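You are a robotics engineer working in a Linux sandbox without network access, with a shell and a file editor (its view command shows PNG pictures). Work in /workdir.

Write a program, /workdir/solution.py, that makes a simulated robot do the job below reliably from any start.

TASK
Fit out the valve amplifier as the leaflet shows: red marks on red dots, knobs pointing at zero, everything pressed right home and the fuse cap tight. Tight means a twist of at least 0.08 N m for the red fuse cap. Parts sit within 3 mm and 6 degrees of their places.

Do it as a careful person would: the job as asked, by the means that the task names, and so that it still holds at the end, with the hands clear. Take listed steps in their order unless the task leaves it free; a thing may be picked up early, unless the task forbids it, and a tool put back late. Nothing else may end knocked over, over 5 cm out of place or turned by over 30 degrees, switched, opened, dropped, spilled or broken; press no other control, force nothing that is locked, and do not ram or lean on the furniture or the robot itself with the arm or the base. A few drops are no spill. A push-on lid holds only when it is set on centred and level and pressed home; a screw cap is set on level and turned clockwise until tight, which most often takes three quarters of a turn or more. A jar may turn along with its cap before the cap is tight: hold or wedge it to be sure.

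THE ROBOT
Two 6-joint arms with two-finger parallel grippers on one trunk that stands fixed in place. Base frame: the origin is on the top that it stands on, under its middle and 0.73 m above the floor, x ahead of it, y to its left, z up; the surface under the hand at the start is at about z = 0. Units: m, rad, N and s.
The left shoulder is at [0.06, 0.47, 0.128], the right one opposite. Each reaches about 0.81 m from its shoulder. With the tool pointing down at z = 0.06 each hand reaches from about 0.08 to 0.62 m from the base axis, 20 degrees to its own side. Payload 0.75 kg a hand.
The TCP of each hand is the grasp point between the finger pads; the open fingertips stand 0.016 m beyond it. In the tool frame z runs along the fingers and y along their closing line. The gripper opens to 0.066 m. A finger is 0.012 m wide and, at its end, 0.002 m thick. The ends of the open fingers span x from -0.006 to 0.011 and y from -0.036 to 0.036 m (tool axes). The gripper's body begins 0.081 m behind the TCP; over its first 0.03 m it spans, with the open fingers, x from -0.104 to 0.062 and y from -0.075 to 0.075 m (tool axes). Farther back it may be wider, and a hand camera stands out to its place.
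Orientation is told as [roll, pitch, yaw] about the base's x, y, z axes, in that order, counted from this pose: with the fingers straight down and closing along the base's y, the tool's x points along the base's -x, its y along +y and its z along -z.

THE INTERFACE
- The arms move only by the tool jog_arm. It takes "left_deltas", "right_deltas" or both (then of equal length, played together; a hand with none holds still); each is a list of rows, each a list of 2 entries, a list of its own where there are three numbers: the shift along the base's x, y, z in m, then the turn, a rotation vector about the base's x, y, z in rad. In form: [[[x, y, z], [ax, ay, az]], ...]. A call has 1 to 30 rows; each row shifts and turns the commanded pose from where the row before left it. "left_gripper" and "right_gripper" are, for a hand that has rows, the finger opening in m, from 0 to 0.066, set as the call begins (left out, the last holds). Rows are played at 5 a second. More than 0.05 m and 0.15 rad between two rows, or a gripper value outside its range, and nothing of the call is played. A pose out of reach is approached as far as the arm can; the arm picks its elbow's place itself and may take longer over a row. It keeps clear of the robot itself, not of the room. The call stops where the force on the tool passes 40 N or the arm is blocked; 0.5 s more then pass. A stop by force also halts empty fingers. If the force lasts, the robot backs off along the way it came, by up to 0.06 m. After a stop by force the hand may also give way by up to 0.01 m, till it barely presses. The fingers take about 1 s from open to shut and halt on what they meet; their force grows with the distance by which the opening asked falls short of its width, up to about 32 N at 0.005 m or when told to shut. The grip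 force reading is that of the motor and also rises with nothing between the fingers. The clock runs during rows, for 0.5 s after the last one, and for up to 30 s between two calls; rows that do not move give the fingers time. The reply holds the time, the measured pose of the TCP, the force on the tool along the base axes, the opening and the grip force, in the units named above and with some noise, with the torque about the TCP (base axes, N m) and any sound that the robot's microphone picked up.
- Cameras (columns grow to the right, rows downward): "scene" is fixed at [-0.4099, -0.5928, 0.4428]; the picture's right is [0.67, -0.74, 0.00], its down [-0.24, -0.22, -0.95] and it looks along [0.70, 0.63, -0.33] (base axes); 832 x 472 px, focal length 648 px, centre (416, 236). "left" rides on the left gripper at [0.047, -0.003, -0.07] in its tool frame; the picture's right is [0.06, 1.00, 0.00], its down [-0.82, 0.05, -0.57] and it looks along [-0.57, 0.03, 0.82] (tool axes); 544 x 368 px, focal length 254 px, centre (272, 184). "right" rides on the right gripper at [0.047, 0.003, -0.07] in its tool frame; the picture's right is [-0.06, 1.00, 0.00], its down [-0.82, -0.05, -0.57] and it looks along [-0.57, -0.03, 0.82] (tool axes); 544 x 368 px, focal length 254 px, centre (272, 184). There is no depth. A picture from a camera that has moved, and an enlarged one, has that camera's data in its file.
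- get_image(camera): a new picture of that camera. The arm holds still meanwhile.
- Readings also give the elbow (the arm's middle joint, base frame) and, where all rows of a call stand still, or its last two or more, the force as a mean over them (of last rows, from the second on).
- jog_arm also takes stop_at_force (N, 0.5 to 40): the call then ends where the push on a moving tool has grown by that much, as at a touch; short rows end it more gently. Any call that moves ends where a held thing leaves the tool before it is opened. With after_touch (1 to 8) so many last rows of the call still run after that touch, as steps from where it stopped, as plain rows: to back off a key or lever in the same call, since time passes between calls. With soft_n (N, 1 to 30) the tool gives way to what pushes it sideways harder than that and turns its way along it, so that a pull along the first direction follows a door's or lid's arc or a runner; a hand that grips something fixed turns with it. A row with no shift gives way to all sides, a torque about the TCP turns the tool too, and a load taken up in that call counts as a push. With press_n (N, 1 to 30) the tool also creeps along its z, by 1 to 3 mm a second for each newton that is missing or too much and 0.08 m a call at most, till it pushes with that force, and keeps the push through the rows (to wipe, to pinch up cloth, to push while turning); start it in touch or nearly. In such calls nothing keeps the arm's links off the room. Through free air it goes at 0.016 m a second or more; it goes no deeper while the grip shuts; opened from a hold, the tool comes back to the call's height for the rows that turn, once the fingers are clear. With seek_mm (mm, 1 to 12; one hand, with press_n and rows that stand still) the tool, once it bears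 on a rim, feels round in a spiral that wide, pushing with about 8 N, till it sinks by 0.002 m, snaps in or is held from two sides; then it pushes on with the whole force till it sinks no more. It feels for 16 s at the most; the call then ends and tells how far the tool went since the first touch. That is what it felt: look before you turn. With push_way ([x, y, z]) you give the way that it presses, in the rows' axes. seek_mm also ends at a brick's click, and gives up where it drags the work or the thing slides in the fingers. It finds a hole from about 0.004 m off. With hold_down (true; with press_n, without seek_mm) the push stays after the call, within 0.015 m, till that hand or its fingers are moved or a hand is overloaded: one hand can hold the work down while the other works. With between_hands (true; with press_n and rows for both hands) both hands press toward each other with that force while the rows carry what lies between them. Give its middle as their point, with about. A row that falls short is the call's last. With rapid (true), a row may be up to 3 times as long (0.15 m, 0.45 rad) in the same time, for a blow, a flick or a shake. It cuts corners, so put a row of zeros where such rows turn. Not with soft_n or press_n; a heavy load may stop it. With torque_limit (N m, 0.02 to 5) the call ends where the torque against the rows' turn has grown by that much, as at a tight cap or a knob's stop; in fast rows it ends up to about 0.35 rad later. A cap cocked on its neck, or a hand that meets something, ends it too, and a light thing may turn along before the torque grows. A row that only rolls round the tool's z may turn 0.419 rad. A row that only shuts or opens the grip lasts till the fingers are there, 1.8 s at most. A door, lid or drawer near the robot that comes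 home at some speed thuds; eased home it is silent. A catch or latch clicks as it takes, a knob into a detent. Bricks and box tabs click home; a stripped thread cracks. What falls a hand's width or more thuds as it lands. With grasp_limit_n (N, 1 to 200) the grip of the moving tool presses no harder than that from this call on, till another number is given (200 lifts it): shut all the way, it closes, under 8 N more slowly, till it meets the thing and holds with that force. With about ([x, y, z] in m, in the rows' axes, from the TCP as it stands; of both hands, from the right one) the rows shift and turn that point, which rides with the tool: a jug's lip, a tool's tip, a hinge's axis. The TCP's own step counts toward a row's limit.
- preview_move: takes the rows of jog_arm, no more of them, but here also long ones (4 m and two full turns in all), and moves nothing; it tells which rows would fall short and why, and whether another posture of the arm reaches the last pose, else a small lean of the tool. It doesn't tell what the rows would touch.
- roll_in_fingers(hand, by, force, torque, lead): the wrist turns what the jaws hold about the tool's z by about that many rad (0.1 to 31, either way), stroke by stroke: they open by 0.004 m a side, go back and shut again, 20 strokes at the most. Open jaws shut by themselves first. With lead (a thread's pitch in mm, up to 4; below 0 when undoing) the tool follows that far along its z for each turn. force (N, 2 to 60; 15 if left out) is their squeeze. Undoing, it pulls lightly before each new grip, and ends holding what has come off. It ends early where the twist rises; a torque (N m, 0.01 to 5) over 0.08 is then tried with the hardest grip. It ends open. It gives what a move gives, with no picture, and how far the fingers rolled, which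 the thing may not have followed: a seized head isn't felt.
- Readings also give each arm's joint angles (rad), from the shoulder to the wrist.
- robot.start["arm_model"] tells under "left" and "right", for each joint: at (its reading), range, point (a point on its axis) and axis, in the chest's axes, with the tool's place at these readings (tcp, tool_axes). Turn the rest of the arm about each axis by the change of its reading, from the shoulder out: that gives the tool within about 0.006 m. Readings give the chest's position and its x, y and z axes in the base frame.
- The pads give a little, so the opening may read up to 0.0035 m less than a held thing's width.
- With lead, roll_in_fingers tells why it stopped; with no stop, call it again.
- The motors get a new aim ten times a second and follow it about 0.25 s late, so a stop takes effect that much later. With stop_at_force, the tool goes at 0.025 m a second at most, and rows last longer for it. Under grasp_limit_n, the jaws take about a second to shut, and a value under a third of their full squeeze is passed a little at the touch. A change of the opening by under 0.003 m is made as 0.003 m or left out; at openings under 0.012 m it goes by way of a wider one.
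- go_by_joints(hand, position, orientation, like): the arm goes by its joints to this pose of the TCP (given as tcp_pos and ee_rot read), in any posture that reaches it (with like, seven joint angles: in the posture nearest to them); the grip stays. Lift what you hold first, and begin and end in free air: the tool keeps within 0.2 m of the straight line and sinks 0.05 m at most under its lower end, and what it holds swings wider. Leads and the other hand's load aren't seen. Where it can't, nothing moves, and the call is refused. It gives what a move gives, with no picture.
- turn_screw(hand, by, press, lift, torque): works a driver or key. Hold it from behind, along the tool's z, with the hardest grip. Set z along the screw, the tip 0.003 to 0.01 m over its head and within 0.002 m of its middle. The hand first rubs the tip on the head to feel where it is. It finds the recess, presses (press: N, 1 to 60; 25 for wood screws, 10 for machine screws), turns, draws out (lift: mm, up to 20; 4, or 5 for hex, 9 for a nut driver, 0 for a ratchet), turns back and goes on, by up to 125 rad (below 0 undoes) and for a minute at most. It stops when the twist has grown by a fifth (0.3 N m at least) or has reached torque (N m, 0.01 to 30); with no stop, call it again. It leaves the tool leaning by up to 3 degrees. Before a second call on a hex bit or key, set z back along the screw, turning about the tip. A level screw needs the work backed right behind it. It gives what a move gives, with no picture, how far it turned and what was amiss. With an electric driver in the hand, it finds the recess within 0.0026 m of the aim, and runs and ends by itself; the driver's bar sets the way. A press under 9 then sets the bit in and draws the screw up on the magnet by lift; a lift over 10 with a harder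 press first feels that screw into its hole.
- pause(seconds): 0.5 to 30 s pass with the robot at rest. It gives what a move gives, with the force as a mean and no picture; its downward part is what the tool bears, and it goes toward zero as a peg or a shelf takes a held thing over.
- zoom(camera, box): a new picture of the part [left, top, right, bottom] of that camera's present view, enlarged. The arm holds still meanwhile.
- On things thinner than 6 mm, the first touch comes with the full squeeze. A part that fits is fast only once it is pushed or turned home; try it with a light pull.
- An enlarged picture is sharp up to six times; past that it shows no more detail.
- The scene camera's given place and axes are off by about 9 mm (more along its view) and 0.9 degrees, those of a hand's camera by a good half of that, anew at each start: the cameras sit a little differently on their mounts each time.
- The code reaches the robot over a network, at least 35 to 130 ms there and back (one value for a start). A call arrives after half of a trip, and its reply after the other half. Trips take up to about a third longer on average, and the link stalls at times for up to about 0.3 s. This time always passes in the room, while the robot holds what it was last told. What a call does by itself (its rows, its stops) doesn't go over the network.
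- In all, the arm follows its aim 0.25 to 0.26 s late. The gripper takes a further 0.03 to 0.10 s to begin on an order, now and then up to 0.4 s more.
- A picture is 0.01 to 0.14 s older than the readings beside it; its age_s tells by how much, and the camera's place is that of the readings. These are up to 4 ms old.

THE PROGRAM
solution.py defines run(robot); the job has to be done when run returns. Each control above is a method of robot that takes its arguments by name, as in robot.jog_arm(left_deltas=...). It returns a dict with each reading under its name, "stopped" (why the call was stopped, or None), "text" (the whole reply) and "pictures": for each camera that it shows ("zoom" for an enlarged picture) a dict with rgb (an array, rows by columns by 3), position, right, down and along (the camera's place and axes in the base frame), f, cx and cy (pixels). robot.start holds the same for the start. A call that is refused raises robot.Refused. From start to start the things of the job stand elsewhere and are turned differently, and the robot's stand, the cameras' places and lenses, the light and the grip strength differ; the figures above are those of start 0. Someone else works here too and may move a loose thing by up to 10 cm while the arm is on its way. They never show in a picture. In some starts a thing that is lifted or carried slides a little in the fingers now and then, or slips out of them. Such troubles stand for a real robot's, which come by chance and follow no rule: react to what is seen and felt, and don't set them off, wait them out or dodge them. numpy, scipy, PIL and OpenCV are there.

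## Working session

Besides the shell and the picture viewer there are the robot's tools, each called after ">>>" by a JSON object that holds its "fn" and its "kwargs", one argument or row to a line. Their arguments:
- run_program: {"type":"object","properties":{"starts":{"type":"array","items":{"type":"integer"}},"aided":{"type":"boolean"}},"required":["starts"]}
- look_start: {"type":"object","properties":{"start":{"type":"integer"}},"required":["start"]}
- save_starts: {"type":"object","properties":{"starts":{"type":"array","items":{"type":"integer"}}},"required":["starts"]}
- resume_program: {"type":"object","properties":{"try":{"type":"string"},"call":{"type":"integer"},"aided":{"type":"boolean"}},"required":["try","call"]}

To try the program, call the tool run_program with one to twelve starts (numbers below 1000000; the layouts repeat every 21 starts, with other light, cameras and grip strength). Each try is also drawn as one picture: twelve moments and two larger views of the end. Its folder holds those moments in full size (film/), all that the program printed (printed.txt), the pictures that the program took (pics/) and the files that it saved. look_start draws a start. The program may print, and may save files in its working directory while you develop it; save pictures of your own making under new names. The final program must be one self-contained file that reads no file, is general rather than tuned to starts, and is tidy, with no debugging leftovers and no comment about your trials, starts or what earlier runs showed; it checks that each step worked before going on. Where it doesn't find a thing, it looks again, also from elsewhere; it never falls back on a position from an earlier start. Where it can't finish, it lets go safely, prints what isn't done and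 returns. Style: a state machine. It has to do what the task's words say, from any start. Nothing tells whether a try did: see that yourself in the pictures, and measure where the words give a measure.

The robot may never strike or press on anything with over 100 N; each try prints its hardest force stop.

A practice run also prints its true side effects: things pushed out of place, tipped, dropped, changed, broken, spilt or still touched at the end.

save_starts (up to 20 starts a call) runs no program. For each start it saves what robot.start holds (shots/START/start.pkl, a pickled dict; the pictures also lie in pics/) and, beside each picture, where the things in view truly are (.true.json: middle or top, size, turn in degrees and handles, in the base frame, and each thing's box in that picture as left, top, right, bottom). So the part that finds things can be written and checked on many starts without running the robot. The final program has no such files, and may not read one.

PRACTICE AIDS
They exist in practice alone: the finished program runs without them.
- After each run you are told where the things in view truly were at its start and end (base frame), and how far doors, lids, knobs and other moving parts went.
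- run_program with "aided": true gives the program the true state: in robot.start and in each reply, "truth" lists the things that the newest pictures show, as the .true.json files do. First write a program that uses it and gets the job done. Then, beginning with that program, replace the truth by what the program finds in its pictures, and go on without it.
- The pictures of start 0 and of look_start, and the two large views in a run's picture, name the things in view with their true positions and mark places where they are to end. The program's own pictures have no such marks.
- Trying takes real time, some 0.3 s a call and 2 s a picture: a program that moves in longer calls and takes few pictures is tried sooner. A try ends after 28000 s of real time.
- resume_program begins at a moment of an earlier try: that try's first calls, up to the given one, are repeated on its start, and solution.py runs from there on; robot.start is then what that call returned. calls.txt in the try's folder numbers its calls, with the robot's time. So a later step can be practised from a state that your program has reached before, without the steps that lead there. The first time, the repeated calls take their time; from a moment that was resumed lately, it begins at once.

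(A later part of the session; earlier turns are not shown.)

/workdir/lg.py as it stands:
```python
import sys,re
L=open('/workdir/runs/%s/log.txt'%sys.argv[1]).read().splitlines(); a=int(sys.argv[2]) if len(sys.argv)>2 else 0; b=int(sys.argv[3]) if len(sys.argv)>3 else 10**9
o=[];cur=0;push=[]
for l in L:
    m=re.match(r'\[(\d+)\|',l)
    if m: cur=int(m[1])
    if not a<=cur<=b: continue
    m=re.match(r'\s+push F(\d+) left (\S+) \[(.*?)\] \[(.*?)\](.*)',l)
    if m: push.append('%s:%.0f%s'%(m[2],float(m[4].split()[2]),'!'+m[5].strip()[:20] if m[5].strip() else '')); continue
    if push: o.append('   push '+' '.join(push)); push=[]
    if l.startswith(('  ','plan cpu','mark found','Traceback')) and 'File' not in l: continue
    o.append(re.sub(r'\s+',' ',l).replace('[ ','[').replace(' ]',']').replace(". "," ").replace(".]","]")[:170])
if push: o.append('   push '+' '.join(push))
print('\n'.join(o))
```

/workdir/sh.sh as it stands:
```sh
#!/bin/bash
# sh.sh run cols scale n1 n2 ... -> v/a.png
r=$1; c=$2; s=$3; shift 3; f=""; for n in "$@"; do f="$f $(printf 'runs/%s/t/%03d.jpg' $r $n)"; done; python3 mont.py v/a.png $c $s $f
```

>>> {"fn": "run_program", "kwargs": {
  "starts": [45,46,47,48,49,50,51,52,53,54],
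  "aided": true
}}

```text
start 45: the program ran to its end; ended at 1647 s after 1027 calls; force stops 0; side effects: none; picture: runs/029_start45/film.png
truly, at the start (base frame, m): amplifier chassis middle [0.361, 0.006, 0.048], turned -85.0 degrees; ceramic fuse middle [0.179, -0.133, 0.021], turned -87.0 degrees; small valve middle [0.163, 0.281, 0.015], turned -21.0 degrees; small valve middle [0.219, 0.139, 0.015], turned 9.0 degrees; large valve middle [0.338, 0.237, 0.059], turned -105.0 degrees; blue can capacitor middle [0.433, 0.294, 0.017], turned 26.0 degrees; red fuse cap middle [0.199, -0.287, 0.011], turned 103.0 degrees; small cream knob middle [0.2, 0.023, 0.01], turned 140.0 degrees; valve guard middle [0.34, -0.283, 0.032], turned -70.0 degrees; beech valve block middle [0.305, 0.27, 0.011], turned -90.0 degrees; beech fuse block middle [0.179, -0.133, 0.008], turned -87.0 degrees; leaflet middle [0.582, 0.029, 0.133], turned -91.0 degrees; green dotted key middle [0.365, -0.398, 0.009], turned -89.0 degrees; purple dotted key middle [0.365, -0.452, 0.009], turned -90.0 degrees; black key middle [0.22, -0.445, 0.015], turned -89.0 degrees
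truly, at the end (base frame, m): amplifier chassis middle [0.361, 0.006, 0.048], turned -85.0 degrees; ceramic fuse middle [0.179, -0.133, 0.021], turned -87.0 degrees; small valve middle [0.381, 0.064, 0.08], turned -86.0 degrees; small valve middle [0.377, 0.112, 0.08], turned -84.0 degrees; large valve middle [0.386, 0.012, 0.089], turned -85.0 degrees; blue can capacitor middle [0.434, 0.308, 0.017], turned -60.0 degrees; red fuse cap middle [0.199, -0.287, 0.011], turned 103.0 degrees; small cream knob middle [0.2, 0.023, 0.01], turned 140.0 degrees; valve guard middle [0.34, -0.283, 0.032], turned -70.0 degrees; black key middle [0.22, -0.445, 0.015], turned -89.0 degrees; purple dotted key middle [0.365, -0.452, 0.009], turned -90.0 degrees; green dotted key middle [0.365, -0.398, 0.009], turned -89.0 degrees; orange dotted key middle [0.365, -0.506, 0.009], turned -91.0 degrees; blue dotted key middle [0.365, -0.56, 0.009], turned -89.0 degrees; beech valve block middle [0.294, 0.275, 0.011], turned -89.0 degrees; piano case middle [0.317, -0.72, 0.021], turned -90.0 degrees

start 46: the program ran to its end; ended at 1101 s after 646 calls; force stops 0; side effects: va can is still touched; picture: runs/029_start46/film.png
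truly, at the start (base frame, m): amplifier chassis middle [0.341, 0.004, 0.048], turned -91.0 degrees; small valve middle [0.167, 0.332, 0.015], turned -45.0 degrees; small valve middle [0.272, 0.237, 0.05], turned -120.0 degrees; large valve middle [0.407, 0.259, 0.018], turned 132.0 degrees; blue can capacitor middle [0.034, 0.187, 0.017], turned 95.0 degrees; red fuse cap middle [0.236, -0.302, 0.011], turned 33.0 degrees; large cream knob middle [0.11, 0.046, 0.01], turned 156.0 degrees; small cream knob middle [0.213, 0.149, 0.01], turned -179.0 degrees; valve guard middle [0.383, -0.273, 0.032], turned -135.0 degrees; beech valve block middle [0.305, 0.27, 0.011], turned -90.0 degrees; leaflet middle [0.584, 0.02, 0.133], turned -90.0 degrees; beech fuse block middle [0.16, -0.057, 0.008], turned -98.0 degrees; green dotted key middle [0.365, -0.398, 0.009], turned -89.0 degrees
truly, at the end (base frame, m): amplifier chassis middle [0.341, 0.004, 0.048], turned -91.0 degrees; small valve middle [0.368, 0.059, 0.08], turned -92.0 degrees; small valve middle [0.369, 0.107, 0.08], turned -93.0 degrees; large valve middle [0.367, 0.007, 0.089], turned -93.0 degrees; blue can capacitor middle [0.256, 0.441, 0.32], turned 158.0 degrees; red fuse cap middle [0.236, -0.302, 0.011], turned 33.0 degrees; large cream knob middle [0.11, 0.046, 0.01], turned 156.0 degrees; small cream knob middle [0.213, 0.149, 0.01], turned -179.0 degrees; valve guard middle [0.383, -0.273, 0.032], turned -135.0 degrees; black key middle [0.22, -0.445, 0.015], turned -89.0 degrees; black key middle [0.22, -0.5, 0.015], turned -92.0 degrees; purple dotted key middle [0.365, -0.452, 0.009], turned -90.0 degrees; black key middle [0.22, -0.555, 0.015], turned -86.0 degrees; green dotted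 key middle [0.365, -0.398, 0.009], turned -89.0 degrees; orange dotted key middle [0.365, -0.506, 0.009], turned -91.0 degrees; blue dotted key middle [0.365, -0.56, 0.009], turned -89.0 degrees

start 47: the program ran to its end; ended at 1252 s after 878 calls; force stops 0; side effects: none; picture: runs/029_start47/film.png
truly, at the start (base frame, m): amplifier chassis middle [0.387, 0.084, 0.048], turned -85.0 degrees; small valve middle [0.379, 0.384, 0.05], turned -68.0 degrees; small valve middle [0.381, 0.318, 0.05], turned -118.0 degrees; large valve middle [0.447, 0.32, 0.059], turned -103.0 degrees; blue can capacitor middle [0.188, 0.268, 0.017], turned 68.0 degrees; red fuse cap middle [0.361, -0.117, 0.011], turned -141.0 degrees; large cream knob middle [0.093, 0.044, 0.01], turned -88.0 degrees; small cream knob middle [0.194, 0.127, 0.01], turned -23.0 degrees; valve guard middle [0.498, -0.187, 0.032], turned -179.0 degrees; beech fuse block middle [0.19, -0.118, 0.008], turned -68.0 degrees; beech valve block middle [0.413, 0.352, 0.011], turned -88.0 degrees; leaflet middle [0.627, 0.144, 0.133], turned -92.0 degrees; green dotted key middle [0.415, -0.348, 0.009], turned -89.0 degrees; black key middle [0.27, -0.395, 0.015], turned -89.0 degrees
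truly, at the end (base frame, m): amplifier chassis middle [0.387, 0.084, 0.048], turned -85.0 degrees; small valve middle [0.404, 0.19, 0.08], turned -86.0 degrees; small valve middle [0.408, 0.142, 0.08], turned -85.0 degrees; large valve middle [0.412, 0.091, 0.089], turned -85.0 degrees; blue can capacitor middle [0.43, 0.032, 0.074], turned -85.0 degrees; red fuse cap middle [0.355, -0.031, 0.064], turned 166.0 degrees; large cream knob middle [0.334, 0.16, 0.06], turned -85.0 degrees; small cream knob middle [0.34, 0.09, 0.06], turned -85.0 degrees; valve guard middle [0.408, 0.139, 0.11], turned 95.0 degrees; black key middle [0.27, -0.45, 0.015], turned -92.0 degrees; black key middle [0.27, -0.395, 0.015], turned -89.0 degrees; black key middle [0.27, -0.505, 0.015], turned -86.0 degrees; orange dotted key middle [0.415, -0.456, 0.009], turned -91.0 degrees; purple dotted key middle [0.415, -0.402, 0.009], turned -90.0 degrees; blue dotted key middle [0.415, -0.51, 0.009], turned -89.0 degrees; green dotted key middle [0.415, -0.348, 0.009], turned -89.0 degrees

start 48: the program ran to its end; ended at 1290 s after 888 calls; force stops 0; side effects: none; picture: runs/029_start48/film.png
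truly, at the start (base frame, m): amplifier chassis middle [0.422, 0.025, 0.048], turned -87.0 degrees; ceramic fuse middle [0.269, -0.108, 0.021], turned -61.0 degrees; small valve middle [0.322, 0.303, 0.05], turned -70.0 degrees; small valve middle [0.255, 0.263, 0.015], turned 8.0 degrees; large valve middle [0.388, 0.237, 0.059], turned -105.0 degrees; blue can capacitor middle [0.47, 0.246, 0.017], turned 19.0 degrees; red fuse cap middle [0.253, -0.215, 0.011], turned -113.0 degrees; large cream knob middle [0.213, 0.178, 0.01], turned -98.0 degrees; small cream knob middle [0.21, 0.006, 0.01], turned 37.0 degrees; valve guard middle [0.455, -0.263, 0.032], turned 112.0 degrees; beech valve block middle [0.355, 0.27, 0.011], turned -90.0 degrees; beech fuse block middle [0.269, -0.108, 0.008], turned -61.0 degrees; leaflet middle [0.634, 0.02, 0.133], turned -90.0 degrees; green dotted key middle [0.415, -0.398, 0.009], turned -89.0 degrees
truly, at the end (base frame, m): amplifier chassis middle [0.422, 0.025, 0.048], turned -87.0 degrees; small valve middle [0.442, 0.131, 0.08], turned -87.0 degrees; small valve middle [0.445, 0.083, 0.08], turned -87.0 degrees; large valve middle [0.448, 0.031, 0.089], turned -87.0 degrees; blue can capacitor middle [0.463, -0.029, 0.074], turned -87.0 degrees; red fuse cap middle [0.386, -0.089, 0.064], turned 34.0 degrees; large cream knob middle [0.372, 0.103, 0.06], turned -86.0 degrees; small cream knob middle [0.376, 0.033, 0.06], turned -87.0 degrees; valve guard middle [0.445, 0.08, 0.11], turned 93.0 degrees; black key middle [0.27, -0.445, 0.015], turned -89.0 degrees; black key middle [0.27, -0.5, 0.015], turned -92.0 degrees; black key middle [0.27, -0.555, 0.015], turned -86.0 degrees; purple dotted key middle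 [0.415, -0.452, 0.009], turned -90.0 degrees; green dotted key middle [0.415, -0.398, 0.009], turned -89.0 degrees; orange dotted key middle [0.415, -0.506, 0.009], turned -91.0 degrees; blue dotted key middle [0.415, -0.56, 0.009], turned -89.0 degrees

start 49: the program ran to its end; ended at 2385 s after 1647 calls; force stops 0; side effects: none; picture: runs/029_start49/film.png
truly, at the start (base frame, m): amplifier chassis middle [0.327, -0.001, 0.048], turned -89.0 degrees; ceramic fuse middle [0.133, -0.151, 0.021], turned -60.0 degrees; small valve middle [0.324, 0.374, 0.015], turned 3.0 degrees; small valve middle [0.27, 0.218, 0.05], turned -119.0 degrees; large valve middle [0.43, 0.278, 0.018], turned 165.0 degrees; blue can capacitor middle [0.085, 0.281, 0.017], turned -107.0 degrees; red fuse cap middle [0.149, -0.336, 0.011], turned 113.0 degrees; large cream knob middle [0.146, 0.211, 0.01], turned 60.0 degrees; small cream knob middle [0.129, 0.053, 0.01], turned -44.0 degrees; valve guard middle [0.368, -0.276, 0.032], turned -92.0 degrees; beech valve block middle [0.303, 0.251, 0.011], turned -89.0 degrees; leaflet middle [0.575, 0.02, 0.133], turned -90.0 degrees; beech fuse block middle [0.133, -0.151, 0.008], turned -60.0 degrees; green dotted key middle [0.365, -0.398, 0.009], turned -89.0 degrees; purple dotted key middle [0.365, -0.452, 0.009], turned -90.0 degrees
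truly, at the end (base frame, m): amplifier chassis middle [0.327, -0.001, 0.048], turned -89.0 degrees; small valve middle [0.352, 0.055, 0.08], turned -88.0 degrees; small valve middle [0.35, 0.103, 0.08], turned -90.0 degrees; large valve middle [0.353, 0.003, 0.089], turned -88.0 degrees; blue can capacitor middle [0.366, -0.056, 0.074], turned -89.0 degrees; red fuse cap middle [0.287, -0.114, 0.064], turned -44.0 degrees; large cream knob middle [0.279, 0.078, 0.06], turned -88.0 degrees; small cream knob middle [0.281, 0.008, 0.06], turned -89.0 degrees; valve guard middle [0.565, -0.315, 0.081], turned 167.0 degrees; black key middle [0.22, -0.5, 0.015], turned -92.0 degrees; purple dotted key middle [0.365, -0.452, 0.009], turned -90.0 degrees; green dotted key middle [0.365, -0.398, 0.009], turned -89.0 degrees; black key middle [0.22, -0.555, 0.015], turned -86.0 degrees; orange dotted key middle [0.365, -0.506, 0.009], turned -91.0 degrees; blue dotted key middle [0.365, -0.56, 0.009], turned -89.0 degrees; beech valve block middle [0.301, 0.251, 0.011], turned -89.0 degrees

start 50: the program ran to its end; ended at 1573 s after 1078 calls; force stops 0; side effects: none; picture: runs/029_start50/film.png
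truly, at the start (base frame, m): amplifier chassis middle [0.38, 0.016, 0.048], turned -87.0 degrees; ceramic fuse middle [0.244, -0.161, 0.021], turned -85.0 degrees; small valve middle [0.389, 0.411, 0.015], turned -177.0 degrees; small valve middle [0.206, 0.275, 0.015], turned 147.0 degrees; large valve middle [0.39, 0.274, 0.018], turned 168.0 degrees; blue can capacitor middle [0.053, 0.193, 0.017], turned 38.0 degrees; red fuse cap middle [0.227, -0.236, 0.011], turned -108.0 degrees; large cream knob middle [0.201, 0.158, 0.01], turned -58.0 degrees; small cream knob middle [0.133, 0.029, 0.01], turned -39.0 degrees; valve guard middle [0.445, -0.304, 0.032], turned -7.0 degrees; beech fuse block middle [0.244, -0.161, 0.008], turned -85.0 degrees; beech valve block middle [0.305, 0.27, 0.011], turned -90.0 degrees; leaflet middle [0.584, 0.02, 0.133], turned -90.0 degrees; green dotted key middle [0.365, -0.398, 0.009], turned -89.0 degrees
truly, at the end (base frame, m): amplifier chassis middle [0.38, 0.016, 0.048], turned -87.0 degrees; small valve middle [0.4, 0.122, 0.08], turned -88.0 degrees; small valve middle [0.403, 0.074, 0.08], turned -88.0 degrees; large valve middle [0.406, 0.022, 0.089], turned -87.0 degrees; blue can capacitor middle [0.421, -0.038, 0.074], turned -87.0 degrees; red fuse cap middle [0.345, -0.098, 0.064], turned 135.0 degrees; large cream knob middle [0.329, 0.093, 0.06], turned -86.0 degrees; small cream knob middle [0.334, 0.023, 0.06], turned -88.0 degrees; valve guard middle [0.403, 0.071, 0.11], turned -87.0 degrees; black key middle [0.22, -0.445, 0.015], turned -89.0 degrees; black key middle [0.22, -0.5, 0.015], turned -92.0 degrees; purple dotted key middle [0.365, -0.452, 0.009], turned -90.0 degrees; green dotted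 key middle [0.365, -0.398, 0.009], turned -89.0 degrees; black key middle [0.22, -0.555, 0.015], turned -86.0 degrees; orange dotted key middle [0.365, -0.506, 0.009], turned -91.0 degrees; blue dotted key middle [0.365, -0.56, 0.009], turned -89.0 degrees

start 51: the program ran to its end; ended at 1362 s after 956 calls; force stops 0; side effects: none; picture: runs/029_start51/film.png
truly, at the start (base frame, m): amplifier chassis middle [0.37, 0.034, 0.048], turned -87.0 degrees; ceramic fuse middle [0.236, -0.165, 0.021], turned -62.0 degrees; small valve middle [0.269, 0.352, 0.015], turned -79.0 degrees; small valve middle [0.272, 0.237, 0.05], turned -120.0 degrees; large valve middle [0.338, 0.237, 0.059], turned -105.0 degrees; blue can capacitor middle [0.426, 0.285, 0.017], turned 170.0 degrees; red fuse cap middle [0.237, -0.225, 0.011], turned 70.0 degrees; large cream knob middle [0.142, 0.205, 0.01], turned -71.0 degrees; small cream knob middle [0.215, -0.041, 0.01], turned 37.0 degrees; valve guard middle [0.386, -0.279, 0.032], turned 91.0 degrees; beech valve block middle [0.305, 0.27, 0.011], turned -90.0 degrees; beech fuse block middle [0.236, -0.165, 0.008], turned -62.0 degrees; leaflet middle [0.578, 0.041, 0.133], turned -87.0 degrees; green dotted key middle [0.365, -0.398, 0.009], turned -89.0 degrees
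truly, at the end (base frame, m): amplifier chassis middle [0.37, 0.034, 0.048], turned -87.0 degrees; small valve middle [0.393, 0.091, 0.08], turned -88.0 degrees; small valve middle [0.391, 0.139, 0.08], turned -87.0 degrees; large valve middle [0.396, 0.039, 0.089], turned -87.0 degrees; blue can capacitor middle [0.411, -0.02, 0.074], turned -87.0 degrees; red fuse cap middle [0.334, -0.08, 0.064], turned -17.0 degrees; large cream knob middle [0.32, 0.112, 0.06], turned -87.0 degrees; small cream knob middle [0.323, 0.042, 0.06], turned -87.0 degrees; valve guard middle [0.393, 0.088, 0.11], turned 93.0 degrees; black key middle [0.22, -0.445, 0.015], turned -89.0 degrees; black key middle [0.22, -0.5, 0.015], turned -92.0 degrees; purple dotted key middle [0.365, -0.452, 0.009], turned -90.0 degrees; green dotted key middle [0.365, -0.398, 0.009], turned -89.0 degrees; black key middle [0.22, -0.555, 0.015], turned -86.0 degrees; orange dotted key middle [0.365, -0.506, 0.009], turned -91.0 degrees; beech valve block middle [0.305, 0.27, 0.011], turned -90.0 degrees

start 52: the program ran to its end; ended at 1105 s after 692 calls; force stops 0; side effects: va can is still touched; picture: runs/029_start52/film.png
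truly, at the start (base frame, m): amplifier chassis middle [0.393, 0.065, 0.048], turned -83.0 degrees; ceramic fuse middle [0.259, -0.009, 0.021], turned -83.0 degrees; small valve middle [0.379, 0.338, 0.05], turned -71.0 degrees; small valve middle [0.378, 0.272, 0.05], turned -121.0 degrees; large valve middle [0.444, 0.27, 0.059], turned -106.0 degrees; blue can capacitor middle [0.537, 0.355, 0.017], turned 67.0 degrees; red fuse cap middle [0.312, -0.231, 0.011], turned 36.0 degrees; large cream knob middle [0.085, 0.102, 0.01], turned -82.0 degrees; small cream knob middle [0.194, 0.144, 0.01], turned -42.0 degrees; valve guard middle [0.554, -0.223, 0.032], turned -2.0 degrees; beech fuse block middle [0.259, -0.009, 0.008], turned -83.0 degrees; beech valve block middle [0.412, 0.304, 0.011], turned -91.0 degrees; leaflet middle [0.611, 0.089, 0.133], turned -87.0 degrees; green dotted key middle [0.415, -0.348, 0.009], turned -89.0 degrees
truly, at the end (base frame, m): amplifier chassis middle [0.393, 0.065, 0.048], turned -83.0 degrees; ceramic fuse middle [0.259, -0.009, 0.021], turned -83.0 degrees; small valve middle [0.407, 0.171, 0.08], turned -84.0 degrees; small valve middle [0.413, 0.124, 0.08], turned -84.0 degrees; large valve middle [0.418, 0.072, 0.089], turned -84.0 degrees; blue can capacitor middle [0.261, 0.436, 0.301], turned -21.0 degrees; red fuse cap middle [0.312, -0.231, 0.011], turned 36.0 degrees; large cream knob middle [0.085, 0.102, 0.01], turned -82.0 degrees; small cream knob middle [0.194, 0.144, 0.01], turned -42.0 degrees; valve guard middle [0.554, -0.223, 0.032], turned -2.0 degrees; black key middle [0.27, -0.45, 0.015], turned -92.0 degrees; black key middle [0.27, -0.395, 0.015], turned -89.0 degrees; black key middle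 [0.27, -0.505, 0.015], turned -86.0 degrees; orange dotted key middle [0.415, -0.456, 0.009], turned -91.0 degrees; purple dotted key middle [0.415, -0.402, 0.009], turned -90.0 degrees; blue dotted key middle [0.415, -0.51, 0.009], turned -89.0 degrees

start 53: the program ran to its end; ended at 1153 s after 786 calls; force stops 0; side effects: none; picture: runs/029_start53/film.png
truly, at the start (base frame, m): amplifier chassis middle [0.287, -0.048, 0.048], turned 180.0 degrees; small valve middle [0.112, 0.283, 0.015], turned 132.0 degrees; small valve middle [0.256, 0.197, 0.05], turned -122.0 degrees; large valve middle [0.416, 0.218, 0.018], turned 109.0 degrees; blue can capacitor middle [0.379, 0.34, 0.017], turned 48.0 degrees; red fuse cap middle [0.238, -0.282, 0.011], turned -165.0 degrees; large cream knob middle [0.101, 0.109, 0.01], turned -103.0 degrees; small cream knob middle [0.192, 0.138, 0.01], turned 36.0 degrees; valve guard middle [0.376, -0.271, 0.032], turned 135.0 degrees; beech valve block middle [0.29, 0.229, 0.011], turned -92.0 degrees; beech fuse block middle [0.226, -0.184, 0.008], turned -53.0 degrees; leaflet middle [0.584, 0.02, 0.133], turned -90.0 degrees; green dotted key middle [0.365, -0.398, 0.009], turned -89.0 degrees
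truly, at the end (base frame, m): amplifier chassis middle [0.287, -0.048, 0.048], turned 180.0 degrees; ceramic fuse middle [0.165, -0.266, 0.003], turned -74.0 degrees; small valve middle [0.343, -0.074, 0.08], turned 180.0 degrees; small valve middle [0.391, -0.074, 0.08], turned 179.0 degrees; large valve middle [0.291, -0.074, 0.089], turned -180.0 degrees; blue can capacitor middle [0.231, -0.086, 0.074], turned 180.0 degrees; red fuse cap middle [0.238, -0.282, 0.011], turned -165.0 degrees; large cream knob middle [0.101, 0.109, 0.01], turned -103.0 degrees; small cream knob middle [0.192, 0.138, 0.01], turned 36.0 degrees; valve guard middle [0.376, -0.271, 0.032], turned 135.0 degrees; black key middle [0.22, -0.445, 0.015], turned -89.0 degrees; black key middle [0.22, -0.5, 0.015], turned -92.0 degrees; purple dotted key middle [0.365, -0.452, 0.009], turned -90.0 degrees; black key middle [0.22, -0.555, 0.015], turned -86.0 degrees; green dotted key middle [0.365, -0.398, 0.009], turned -89.0 degrees; orange dotted key middle [0.365, -0.506, 0.009], turned -91.0 degrees

start 54: the program ran to its end; ended at 1460 s after 1043 calls; force stops 0; side effects: none; picture: runs/029_start54/film.png
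truly, at the start (base frame, m): amplifier chassis middle [0.364, 0.012, 0.048], turned -85.0 degrees; ceramic fuse middle [0.203, -0.179, 0.021], turned -58.0 degrees; small valve middle [0.309, 0.285, 0.05], turned -71.0 degrees; small valve middle [0.308, 0.219, 0.05], turned -121.0 degrees; large valve middle [0.482, 0.257, 0.018], turned -4.0 degrees; red fuse cap middle [0.246, -0.241, 0.011], turned -126.0 degrees; small cream knob middle [0.18, -0.044, 0.01], turned -100.0 degrees; valve guard middle [0.497, -0.279, 0.032], turned 142.0 degrees; beech valve block middle [0.342, 0.252, 0.011], turned -91.0 degrees; beech fuse block middle [0.203, -0.179, 0.008], turned -58.0 degrees; leaflet middle [0.624, 0.046, 0.133], turned -90.0 degrees; green dotted key middle [0.415, -0.398, 0.009], turned -89.0 degrees; black key middle [0.27, -0.445, 0.015], turned -89.0 degrees; purple dotted key middle [0.415, -0.452, 0.009], turned -90.0 degrees
truly, at the end (base frame, m): amplifier chassis middle [0.364, 0.012, 0.048], turned -85.0 degrees; small valve middle [0.385, 0.07, 0.08], turned -85.0 degrees; small valve middle [0.381, 0.118, 0.08], turned -86.0 degrees; large valve middle [0.389, 0.018, 0.089], turned -86.0 degrees; blue can capacitor middle [0.406, -0.04, 0.074], turned -85.0 degrees; red fuse cap middle [0.331, -0.103, 0.064], turned 86.0 degrees; large cream knob middle [0.311, 0.088, 0.06], turned -85.0 degrees; small cream knob middle [0.317, 0.018, 0.06], turned -84.0 degrees; valve guard middle [0.385, 0.067, 0.11], turned 95.0 degrees; black key middle [0.27, -0.445, 0.015], turned -89.0 degrees; black key middle [0.27, -0.5, 0.015], turned -92.0 degrees; black key middle [0.27, -0.555, 0.015], turned -86.0 degrees; purple dotted key middle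 [0.415, -0.452, 0.009], turned -90.0 degrees; green dotted key middle [0.415, -0.398, 0.009], turned -89.0 degrees; orange dotted key middle [0.415, -0.506, 0.009], turned -91.0 degrees; blue dotted key middle [0.415, -0.56, 0.009], turned -89.0 degrees
```

```bash
cd /workdir
cp -r src bak/src_0350; python3 st.py 029 | cut -c1-160
```

```text
# 029_start45
   [211|326] SETBACK PRESS Setback the chassis is not where it was | press:2767 try_anew:2487 measure:2396 look:2366
   [294|440] SETBACK ALIGN Setback the chassis is not where it was | align:2761 align:2444 measure:2396 look:2366
   [637|923] MOVED blue can capacitor [0.433, 0.294, 0.017] 26.0 90 -> [0.498, 0.314, 0.017] -154.0 90
   [637|923] SETBACK TAKE Setback the capacitor does not show before the fingers | take:2735 take:2167 last_look:2157
   [647|933] SETBACK LOCATE Missing the capacitor has to be looked for | locate:2723 locate:2117
   [783|1147] SETBACK ALIGN Setback the capacitor does not come to rest over its place | align:2761 align:2448
   [792|1164] SETBACK FIND_CHASSIS Setback the left arm was held up: out of reach | find_chassis:2682 park:1817 go:1795 follow:414 play:410
   [922|1398] SETBACK CARRY Setback the chassis is not where it was | carry:2744 arrive:2433 look:2366
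   [941|1431] SETBACK CARRY Setback no camera sees both the capacitor and the chassis | carry:2744 arrive:2435 measure:2401 link_by_part:2389
   [965|1491] !! stopped in row 3 (left hand): it sank and bears again, or is held from two sides; the commanded pose is now the measured one 
   [970|1498] SETBACK SET_DOWN Missing the valve block has to be looked for | set_down:2752 set_down:2249
   [976|1510] MOVED beech valve block [0.305, 0.27, 0.011] -90.0 0 -> [0.294, 0.275, 0.011] -89.0 0
   [1027|1646] END cpu 205 rss 366
   done: svalv/L3 svalv/L2 lvalv
# 029_start46
   [448|706] SETBACK PRESS Setback the capacitor does not show where the fingers should hold it | press:2765 press:2471 measure:2404
   [489|768] SETBACK CARRY Setback no camera sees both the capacitor and the chassis | carry:2744 arrive:2435 measure:2401 link_by_part:2389
   [539|854] SETBACK SET_DOWN Missing the valve block has to be looked for | set_down:2752 set_down:2249
   [545|864] SETBACK SET_DOWN Setback there is no place for the capacitor as it is held | set_down:2751
   [607|1051] SETBACK FINISH Missing the valve block has to be looked for | put_away:2855 set_down:2249
   [643|1101] PRINT Not done: capacitor, fuse, fuse cap, large knob, small knob, guard
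   [646|1101] END cpu 224 rss 347
   done: svalv svalv/L2 lvalv/L2
# 029_start47
   [723|1017] !! stopped in row 3 (left hand): it sank and bears again, or is held from two sides; the commanded pose is now the measured one 
   [875|1251] PRINT All parts are fitted.
   [878|1251] END cpu 110 rss 305
   done: svalv svalv lvalv capac/L2 fuse cap lknob/L2 sknob guard/L2
# 029_start48
   [314|488] SETBACK CARRY Slid the large valve has slid in the fingers | carry:2744 arrive:2431 check_hold:2215
   [885|1290] PRINT All parts are fitted.
   [888|1290] END cpu 111 rss 324
   done: svalv/P1 svalv/L2 lvalv capac/L2 fuse cap lknob sknob guard/L2
# 029_start49
   [285|438] !! stopped in row 8 (left hand): the held thing left the tool; the commanded pose is now the measured one 
   [285|438] SETBACK TAKE Setback the left arm was held up: stopped in row 8 (left hand): the held thing left the tool; the commanded pose is now the mea
   [339|505] SETBACK TAKE Setback no hand can take the large valve from where it is | take:2734 choose_grip:2038
   [600|895] SETBACK CARRY Setback the left arm cannot reach that far | carry:2744 arrive:2434 line:425 reach:420
   [638|958] !! stopped in row 3 (left hand): it sank and bears again, or is held from two sides; the commanded pose is now the measured one 
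   [991|1412] MOVED valve guard [0.368, -0.276, 0.032] -92.0 90 -> [0.29, -0.285, 0.032] -89.0 90
   [991|1412] SETBACK TAKE Setback the guard does not show before the fingers | take:2735 take:2167 last_look:2157
   [1002|1433] SETBACK LOCATE Missing the guard has to be looked for | locate:2723 locate:2117
   [1062|1533] !! stopped in row 1 (right hand): the held thing left the tool; the commanded pose is now the measured one thud
   [1062|1533] SETBACK SET_DOWN Setback the right arm was held up: stopped in row 1 (right hand): the held thing left the tool; the commanded pose is now
   [1163|1677] MOVED leaflet [0.575, 0.02, 0.133] -90.0 0 -> [0.584, -0.72, 0.133] -90.0 0
   [1213|1732] SETBACK CHOOSE Missing the guard has to be looked for | choose:2715
   [1647|2384] END cpu 338 rss 359
   done: svalv svalv/L2 lvalv/L2 capac/L3 fuse cap lknob sknob
# 029_start50
   [504|766] !! stopped in row 3 (left hand): it sank and bears again, or is held from two sides; the commanded pose is now the measured one 
   [939|1357] SETBACK ALIGN Setback the chassis is not where it was | align:2761 align:2444 measure:2396 look:2366
   [992|1437] SETBACK ALIGN Setback the guard does not come to rest over its place | align:2761 align:2448
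   [1058|1532] SETBACK CHECK Setback the chassis is not where it was | check:2790 inspect:2410 look:2366
   [1075|1573] PRINT All parts are fitted.
   [1078|1573] END cpu 128 rss 342
   done: svalv/L2 svalv/L2 lvalv/L2 capac/L2 fuse cap lknob sknob guard/L2
# 029_start51
   [150|256] !! stopped in row 3 (left hand): it sank and bears again, or is held from two sides; the commanded pose is now the measured one 
   [299|459] SETBACK TAKE Setback the fingers did not close on the capacitor | take:2735 take:2181
   [304|470] MOVED blue can capacitor [0.426, 0.285, 0.017] 170.0 90 -> [0.453, 0.358, 0.017] 151.0 90
   [311|475] SETBACK LOCATE Missing the capacitor has to be looked for | locate:2723 locate:2117
   [953|1362] PRINT All parts are fitted.
   [956|1362] END cpu 97 rss 291
   done: svalv svalv lvalv capac/L2 fuse cap/P2 lknob sknob guard/L2
# 029_start52
   [333|510] MOVED blue can capacitor [0.256, 0.269, 0.017] 179.0 90 -> [0.292, 0.317, 0.017] -8.0 90
   [333|510] SETBACK TAKE Setback the capacitor does not show before the fingers | take:2735 take:2167 last_look:2157
   [344|524] SETBACK LOCATE Missing the capacitor has to be looked for | locate:2723 locate:2117
   [535|802] SETBACK PRESS Setback the capacitor does not show where the fingers should hold it | press:2765 press:2471 measure:2404
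   [566|844] SETBACK SET_DOWN Slid the capacitor has slid in the fingers | set_down:2752 set_down:2232 check_hold:2215
   [587|868] SETBACK SET_DOWN Missing the valve block has to be looked for | set_down:2752 set_down:2249
   [593|878] SETBACK SET_DOWN Setback there is no place for the capacitor as it is held | set_down:2751
   [649|1045] SETBACK FINISH Missing the valve block has to be looked for | put_away:2855 set_down:2249
   [689|1105] PRINT Not done: capacitor, fuse, fuse cap, large knob, small knob, guard
   [692|1105] END cpu 223 rss 341
   done: svalv svalv lvalv
# 029_start53
   [550|828] MOVED beech valve block [0.29, 0.229, 0.011] -92.0 0 -> [0.29, 0.232, 0.011] -91.0 0
   [696|1055] SETBACK ALIGN Setback the fuse does not come to rest over its place | align:2761 align:2448
   [708|1072] SETBACK SET_DOWN Setback there is no place for the fuse as it is held | set_down:2751
   [783|1153] PRINT Not done: fuse, fuse cap, large knob, small knob, guard
   [786|1153] END cpu 156 rss 409
   done: svalv svalv/L2 lvalv/L3 capac/L5
# 029_start54
   [407|612] SETBACK ALIGN Setback the chassis is not where it was | align:2761 align:2444 measure:2396 look:2366
   [577|836] SETBACK LOCATE Missing the fuse has to be looked for | locate:2723 locate:2117
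   [1040|1460] PRINT All parts are fitted.
   [1043|1460] END cpu 129 rss 320
   done: svalv svalv lvalv/L2 capac/L5 fuse cap lknob sknob guard/L2
```

```bash
cd /workdir && python3 lg.py 029_start46 395 545 | grep -v "==\|place cost" | cut -c1-150 | sed 's/capacitor/C/' | head -48
```

```text
[397|627] last look [75] C 0.79 d [-0.6 -0.7 0 0 -0 -0] 
[402|636] closed 32.5 gap 58 F 32.7 miss [0.8 0.9 0.3 0.1 -0.2 -0.3]
[404|638] held [76] C 0.76 d [1.2 -0.6 -0.8 0.5 -0.6 -3.9] (slid 0.78 kept 0.76)
[408|650] held [77] C 0.70 d [-0 0.2 -0.1 0.1 -0.1 1.4] (slid 0.70 kept 0.70)
[415|656] beside [78] C 0.60 d [0.5 0.2 0.4 0.1 -0.5 1.6] 
[415|656] measure [79, 80] C 0.70 d [-0 0.1 -0 0.1 -0 2.1] marks [0, 30] ERR [-2 -2.2 24.5 -0.3 -0.3 1.7] TRUE [-2 -3 41] yaw -1 tilt 0
[420|662] beside [81] C 0.55 d [0.5 -1.5 2.1 -0.1 -0.1 0.1] 
[420|662] measure [82, 83] C 0.73 d [0.1 -0.1 0.1 -0.2 -0 0.9] marks [0, 26] ERR [-0 -1 5.8 0 0.2 0.3] TRUE [0 -0 20] yaw -2 tilt 1
[424|665] beside [84] C 0.58 d [0.7 -0.8 1.1 -0.1 -0.2 -0.7] 
[424|665] measure [85, 86] C 0.72 d [-0 -0 0.1 -0.1 0 -0.4] marks [0, 26] ERR [0.4 -0.8 4 0 -0.1 -0.7] TRUE [-1 1 17] yaw -3 tilt 1
   push 21.7:-0 21.7:4 21.9:10 21.9:7 21.9:15
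[431|690] SEEK moved [1 -2.5 -1.5] [-2.4 -1.5 -0.8]
   push 20.8:16 20.8:17 20.7:18 20.6:23 20.0:27 19.7:25 14.1:27 12.0:28 11.2:29 9.9:30 9.7:32 8.3:33 7.3:33 -7.1:34
[448|706] beside [87] C 0.07 d [-0.8 -1.3 2.1 -0.2 1.3 -4.3] 
[448|706] measure [88, 89] C 0.21 d [0.7 -0.6 2.1 -0.2 1.3 -4.3] marks [0, 21] ERR [5 -0.5 -24 0.2 -0.5 -5.8] TRUE [1 2 16] yaw 4 tilt 0
[448|706] SETBACK PRESS Setback the C does not show where the fingers should hold it | press:2765 press:2471 measure:2404
   push 30.0:6 30.0:5 30.1:-0 30.0:-1 26.7:-2 22.0:-2 21.9:-3 16.2:-4 16.3:-3 14.9:-4 13.2:-4 10.4:-3 8.8:-3 7.0:-3 5.2:-4 2.5:-2 -0.9:-2
[475|743] chassis right 30 [336.7 0.3 -0.1 -0.1 0 -91.5] ([0.341, 0.004, 0.048], -91.0)
[482|762] swung [90] C 0.09 d [41.5 9.3 30 26.6 -118.7 4.1] (stayed 0.31)
[482|762] held [91] C 0.31 d [-2.8 -0.6 -0.6 -0.4 1.5 -2.1] (slid 0.31 kept 0.05)
[489|768] beside [92] C 0.08 d [0.9 -3.5 -0.8 -0.4 -0.4 3.1] 
[489|768] SETBACK CARRY Setback no camera sees both the C and the chassis | carry:2744 arrive:2435 measure:2401 link_by_part:2389
[496|782] chassis right 30 [337 0.9 -0.1 -0 -0 -91.6] ([0.341, 0.004, 0.048], -91.0)
[502|795] swung [93] C 0.14 d [41.8 10.9 -1.4 12.3 -37.5 -1.9] (stayed 0.24)
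[502|795] held [94] C 0.24 d [0 -0.5 0 -0.1 -0.1 0.2] (slid 0.24 kept 0.24)
[509|802] beside [95] C 0.08 d [0.5 -2.6 0 -0.2 -0.4 0.2] 
[509|802] SETBACK CARRY Setback no camera sees both the C and the chassis | carry:2744 arrive:2435 measure:2401 link_by_part:2389
[516|816] chassis right 30 [336.4 0.4 -0.6 -0.1 0 -91.6] ([0.341, 0.004, 0.048], -91.0)
[522|828] swung [96] C 0.34 d [1.6 -0.2 -3.2 2.6 -9.6 2.2] (stayed 0.38)
[522|828] held [97] C 0.36 d [-1 -0.7 0 -0.3 0.1 -0.1] (slid 0.37 kept 0.36)
[527|840] above rest [1 -1.3 20.1 -0.3 -0.4 -0.1]
   push 24.3:2 21.2:2 18.2:2 15.1:2 12.2:2 9.1:2 5.7:2 3.1:2 0.7:2 -0.1:1
[539|854] SETBACK SET_DOWN Missing the valve block has to be looked for | set_down:2752 set_down:2249
[545|864] chassis right 30 [337.3 0.6 -0.1 -0 0 -91.6] ([0.341, 0.004, 0.048], -91.0)
[545|864] SETBACK SET_DOWN Setback there is no place for the C as it is held | set_down:2751
```

```bash
cd /workdir && python3 lg.py 029_start52 470 590 | grep -v "==\|place cost" | cut -c1-150 | sed 's/capacitor/C/' | head -36
```

```text
[477|726] SEEK moved [0.6 -2.3 -1.8] [-1.9 -1.8 1.1]
   push 18.7:16 18.7:16 18.6:19 18.5:20 18.4:24 17.7:29 5.1:4 5.0:4 4.9:-0 4.8:-2 4.1:-2 1.4:-2 -1.6:-3
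[494|742] held [102] C 0.58 d [-3.8 -1 2.7 -2 5.8 2.4] (slid 0.58 kept 0.38)
[496|742] beside [103] C 0.45 d [1 0.2 0.3 0.2 -1.7 -7.4] 
[496|742] measure [104, 105] C 0.49 d [0.3 -0.1 0.6 0.5 -2 -7.4] marks [0, 20] ERR [-2.4 -2.4 2.2 -0.8 1.4 -6.4] TRUE [-2 -0 17] yaw 4 tilt 3
[503|753] beside [106] C 0.47 d [-1.1 -0.1 -0.8 -0.5 1.1 0.9] 
[503|753] measure [107, 108] C 0.51 d [-0.4 -0.2 -0.2 -0.2 1 0.8] marks [0, 20] ERR [-1.2 -0.2 4.1 -0.5 1 0.8] TRUE [-1 2 19] yaw 10 tilt 2
[510|764] beside [109] C 0.47 d [0 0.3 -0.3 -0 0 -1] 
[510|764] measure [110, 111] C 0.48 d [-0.2 0.1 0.2 0.1 0.1 -1.1] marks [0, 20] ERR [0.7 0.2 4.1 -0.3 -0.1 -1.1] TRUE [0 1 19] yaw 9 tilt 1
   push 21.4:2 19.8:2 19.5:8 19.5:5 19.4:8 19.4:16
[518|788] SEEK moved [-0.9 1.6 -2.2] [-2 -1.5 -0.4]
   push 17.5:15 17.4:18 17.4:18 17.2:21 17.1:23 16.9:26 16.1:28 9.0:28 5.7:28 3.4:29 2.1:29 1.1:28 0.7:29 -3.6:29
[535|802] beside [112] C 0.15 d [-2 4 -3 -0.1 0.2 -0.1] 
[535|802] measure [113, 114] C 0.06 d [0.4 1.7 -3.9 0 -0 -0.1] marks [0, 18] ERR [0.3 4.5 -26.2 1.3 -1.8 0.3] TRUE [-3 3 16] yaw 11 tilt 1
[535|802] SETBACK PRESS Setback the C does not show where the fingers should hold it | press:2765 press:2471 measure:2404
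   push 26.3:4 26.2:1 26.2:0 26.2:-3 20.0:-2 20.3:-4 18.3:-4 16.4:-4 13.3:-4 11.3:-4 9.5:-4 7.8:-4 5.0:-4 2.9:-3 0.5:-4
[560|833] chassis right 30 [394.1 70.7 0.5 0.2 -0.1 -82.8] ([0.393, 0.065, 0.048], -83.0)
[566|844] swung [115] C 0.35 d [4.9 3 12.4 -2.9 7.8 -0.6] (stayed 0.01)
[566|844] held [116] C 0.35 d [4.9 3 12.4 -2.9 7.8 -0.6] (slid 0.03 kept 0.02)
[566|844] SETBACK SET_DOWN Slid the C has slid in the fingers | set_down:2752 set_down:2232 check_hold:2215
[570|849] swung [117] C 0.36 d [-0.1 -0.3 0 -0.3 0.5 -2.5] (stayed 0.35)
[570|849] held [118] C 0.33 d [-0.1 0.1 0 0.4 0.5 -3.4] (slid 0.35 kept 0.33)
[571|851] above rest [0.5 -0.1 20.8 -0.1 -0.4 -0.1]
   push 23.8:2 22.2:2 20.4:2 18.8:2 17.2:2 15.5:2 14.0:3 12.0:2 10.0:2 8.1:2 5.8:1 4.2:3 2.4:2 0.0:2
[587|868] SETBACK SET_DOWN Missing the valve block has to be looked for | set_down:2752 set_down:2249
```

```bash
cd /workdir && ./sh.sh 029_start46 4 0.7 79 80 85 86; cp v/a.png v/b.png; ./sh.sh 029_start52 4 0.7 107 108 110 111; python3 -c "
import cv2,numpy as np
a=cv2.imread('v/b.png');b=cv2.imread('v/a.png');cv2.imwrite('v/a.png',np.vstack([a,b]))"; for s in 47 48 54; do python3 lg.py 029_start$s | grep -B2 "push.*snap" | grep push | cut -c1-130; done | head -44; grep -n "stop" src/58_things.py | head -3
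```

```text
   push 19.1:1 17.3:1 16.9:3 14.5:2 13.3:6 13.1:8 9.8:4 8.5:10 8.2:12 7.6:14 7.5:16 7.1:19 7.0:21
   push 2.6:21!snap 2.5:23
   push 20.4:1 16.7:2 14.9:2 13.0:5 12.9:6 11.9:10 9.8:5 9.4:7 8.2:11 8.2:13 7.8:16 7.2:17 6.7:19
   push 2.7:22!snap 2.6:23
   push 23.5:2 17.4:1 14.0:4 12.7:6 10.5:4 9.5:6 9.2:8 7.8:14 7.8:13 7.7:14 7.1:16 6.7:19
   push 2.7:20!snap 2.7:26
   push 19.2:2 18.1:2 17.1:2 16.6:2 16.5:9 16.5:7 16.5:12 16.6:16 16.6:16 16.5:20 16.5:24 16.4:23 16.2:26
   push 1.7:27!snap -5.2:28
   push 6.6:10 6.4:12 6.3:15
   push 5.6:18!snap
   push 15.0:2 12.0:1 10.9:3 10.6:6 6.3:3 4.9:2 4.1:5 3.9:7 3.6:15
   push 3.0:14!snap
   push 15.3:-1 13.6:-1 11.8:2 11.4:2 7.6:-0 4.3:3 4.0:7 3.9:12 3.9:11 3.8:14 3.7:15 3.4:18 2.7:22
   push -0.1:22!snap
   push 17.6:2 16.4:4 16.0:6 15.9:3 15.7:6 14.5:5 13.2:6 12.1:9 12.0:9 11.4:11 10.2:17 10.0:16 9.6:18 9.1:19
   push 5.8:21!snap 5.4:27
   push 19.1:1 17.9:2 16.8:2 16.1:2 13.3:3 12.9:6 9.3:6 8.3:10 8.1:12 7.4:15 7.0:16 6.7:20
   push 2.4:18!snap 2.4:22
   push 23.0:2 19.3:1 17.3:2 15.9:2 14.9:2 13.9:4 10.1:5 9.7:6 8.3:9 8.2:11 7.5:14 7.3:17 6.7:18
   push 2.8:22!snap 2.6:25
   push 20.7:2 19.9:1 19.0:5 17.2:8 17.2:10 16.9:11 16.8:15 16.6:16 16.5:18 16.3:21 16.1:23 15.6:26
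   push 1.1:22!snap -0.6:26
   push 14.6:2 12.8:2 10.6:3 8.5:2 6.7:2 5.1:2 4.1:4 3.9:5 3.6:9 3.3:14 3.2:14
   push 2.4:16!snap
   push 14.0:2 9.7:2 6.5:3 3.8:6 3.6:7 3.5:11 3.5:11 3.0:14
   push 1.1:16!snap 0.9:18
   push 15.9:-0 12.8:1 10.3:4 7.9:-0 7.0:1 3.6:5 3.4:7 3.3:12 3.2:10 3.1:14 2.8:14 2.5:19
   push -1.0:22!snap
   push 19.8:3 18.3:3 16.7:3 15.0:2 13.7:5 12.8:6 12.7:8 11.8:10 8.4:11 7.7:15 7.2:18 6.6:18 4.5:17
   push 2.5:26!snap 2.5:27
   push 21.0:1 18.3:1 15.8:2 14.7:2 13.9:4 12.5:6 12.5:7 9.3:9 8.7:12 7.7:16 7.7:16 7.2:19 7.1:20
   push 2.9:19!snap 2.9:23
   push 20.4:0 17.4:1 14.2:2 12.7:7 12.7:7 12.3:8 8.6:10 7.5:14 7.5:13 7.2:14 7.0:15 6.6:19
   push 2.4:23!snap 2.4:22
   push 18.8:0 18.4:3 17.1:6 17.1:7 17.0:9 16.9:11 16.3:14 10.0:13 9.5:14 8.8:16 8.0:18 7.5:21 6.5:25 6.1:25
   push 2.3:23!snap 2.2:26
   push 15.7:2 12.8:2 11.2:3 10.3:2 5.4:1 4.2:3 4.1:4 3.9:10 3.8:12
   push 3.0:15!snap
   push 17.4:2 13.7:3 9.5:2 7.0:4 6.8:8 6.7:10 6.6:9 6.5:13
   push 5.4:17!snap 5.2:18
   push 17.8:-1 13.4:-1 11.0:-0 9.1:1 7.4:0 6.4:-0 5.7:1 3.9:5 3.9:8 3.7:10 3.7:10 3.6:14 3.5:18 3.4:18 3.2:21
   push 1.6:22!snap 1.6:25
42:    stop: the height over home at which the hand's push ends; below zero for a part that snaps in
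56:    stop: float = -3 * MM
99:            ("bright", 0.005), [Hold(27, 11, 6.3)], depth=22 * MM, stop=9 * MM, push=5.0, side_view=0.08)
```

View /workdir/v/a.png

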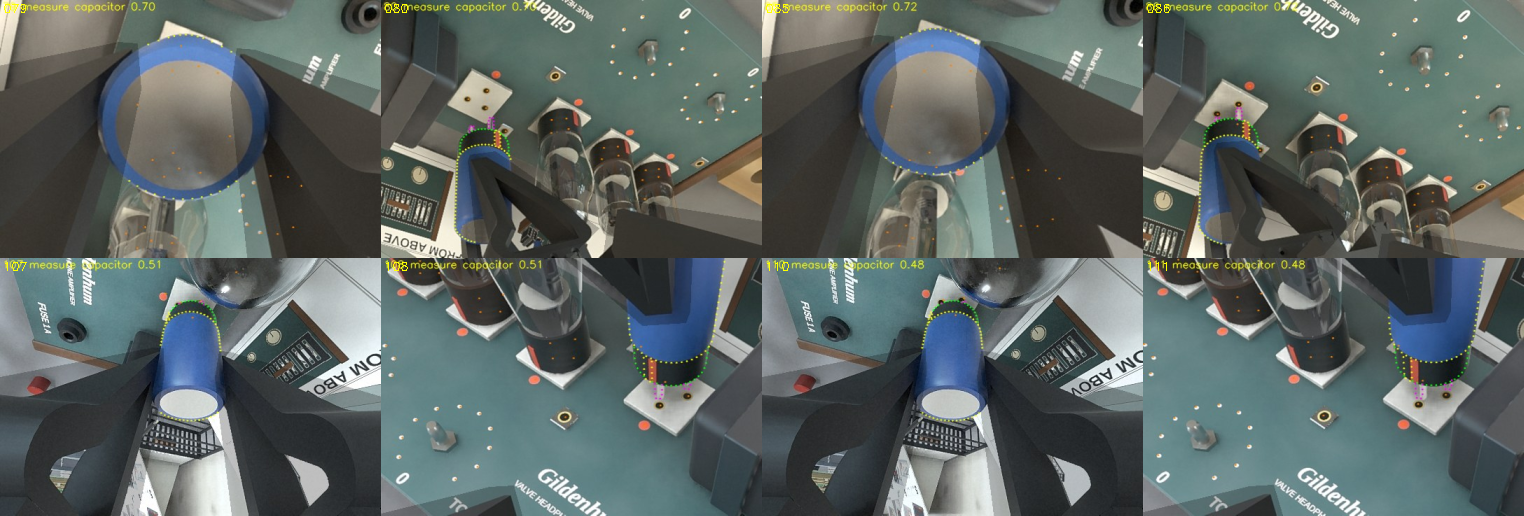

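```bash
cd /workdir && for s in 45 46 47 48 49 50 51 52 53 54; do python3 lg.py 029_start$s | grep -A2 SEEK | grep -v "^--" | tr '\n' ' ' | sed 's/\[[0-9]*|[0-9]*\] SEEK/\nSEEK/g' | awk -v s=$s 'NF{print s, ($0~/snap/?"SNAP":"-"), substr($0,1,110)}'; done | head -24; python3 lg.py 029_start45 185 212 | grep -v "==" | cut -c1-150 | tail -7;  python3 lg.py 029_start54 395 408 | grep -v "==" | cut -c1-150 | tail -4; python3 lg.py 029_start50 925 940 | grep -v "==" | cut -c1-150 | tail -3
```

```text
45 - SEEK moved [-2.5 1.8 -0.9] [-2.3 -1.6 0.3]    push 19.8:13 19.9:14 19.8:18 19.8:25 4.3:5 4.4:2 4.2:-1 4.1:-1 -
45 - SEEK moved [0.3 1.3 -6.6] [-1.5 -1.3 1.1]    push 11.9:8 11.0:10 10.5:12 [970|1498] SETBACK SET_DOWN Missing t
46 - SEEK moved [1 -2.5 -1.5] [-2.4 -1.5 -0.8]    push 20.8:16 20.8:17 20.7:18 20.6:23 20.0:27 19.7:25 14.1:27 12.0
47 SNAP SEEK moved [2.7 -3.3 -9.3] [-0.8 -0.5 0.1]    push 6.6:10 6.4:12 6.3:15 [727|1021] !! snap 
48 - SEEK moved [-6.2 -0.9 -4.7] [-0.1 -1.5 1.7]    push 12.8:15 12.8:18 12.8:19 12.7:25 12.6:24 12.5:27 12.3:33 12
49 SNAP SEEK moved [1 -3.9 -7] [-2.6 -0.9 -1.5]    push 10.6:9 10.6:10 10.5:9 10.3:10 9.8:17 9.9:18 9.7:22 9.6:24 8.2:
50 SNAP SEEK moved [-0.3 -1.5 -6.8] [-2.4 0.5 -0.5]    push 14.9:8 14.9:6 14.0:12 13.4:12 13.2:16 13.0:18 12.9:26 12.7
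50 SNAP SEEK moved [5.8 -2.1 -9.7] [-1 -0.7 -0.1]    push 3.2:10 3.2:8 2.9:10 2.8:15 2.2:15 2.0:19 [1053|1526] !! snap
51 SNAP SEEK moved [2.6 -0.5 -7.9] [-0.3 -0.9 1]    push 10.0:8 9.6:11 9.5:15 9.2:17 8.9:18 8.4:21 7.4:22 7.1:23 [159|
52 - SEEK moved [0.6 -2.3 -1.8] [-1.9 -1.8 1.1]    push 18.7:16 18.7:16 18.6:19 18.5:20 18.4:24 17.7:29 5.1:4 5.0:4
52 - SEEK moved [-0.9 1.6 -2.2] [-2 -1.5 -0.4]    push 17.5:15 17.4:18 17.4:18 17.2:21 17.1:23 16.9:26 16.1:28 9.0:
[201|318] beside [35] small valve 0.60 d [-0.4 0 0.5 2.7 1.5 0.7] 
[201|318] measure [36, 37] small valve 0.51 d [-0.4 -0 -0.8 2.7 1.6 0.7] marks [0, 29] ERR [-2.4 2.1 -3.7 3.7 1.7 0.1] TRUE [5 -2 16] yaw 0 tilt 5
   push 6.6:-2 6.1:-4 3.4:-3 0.8:-4 -0.1:-4
[209|326] held [38] small valve 0.50 d [0.2 0.2 0.1 0.3 -0.3 -1.1] (slid 0.48 kept 0.50)
[211|326] SETBACK PRESS Setback the chassis is not where it was | press:2767 try_anew:2487 measure:2396 look:2366
[400|602] beside [78] capacitor 0.55 d [-0.4 0.1 0 -0 0.3 0.3] 
[400|602] measure [79, 80] capacitor 0.70 d [-0.4 0.1 0 -0 0.4 1.3] marks [0, 25] ERR [1.2 0.4 2.2 0.1 0 0] TRUE [2 -2 20] yaw -4 tilt 1
[407|612] SETBACK ALIGN Setback the chassis is not where it was | align:2761 align:2444 measure:2396 look:2366
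   push 1.3:-3 -0.8:-4
[932|1346] measure [190, 191] guard 0.39 d [0.1 0.5 -0.1 0.2 -0 0.1] marks [0, 13] ERR [1.9 0.1 2.5 -0.1 -0.2 -0.2] TRUE [-2 -5 14] yaw 1 tilt 0
[939|1357] SETBACK ALIGN Setback the chassis is not where it was | align:2761 align:2444 measure:2396 look:2366
   push 0.5:-5
```

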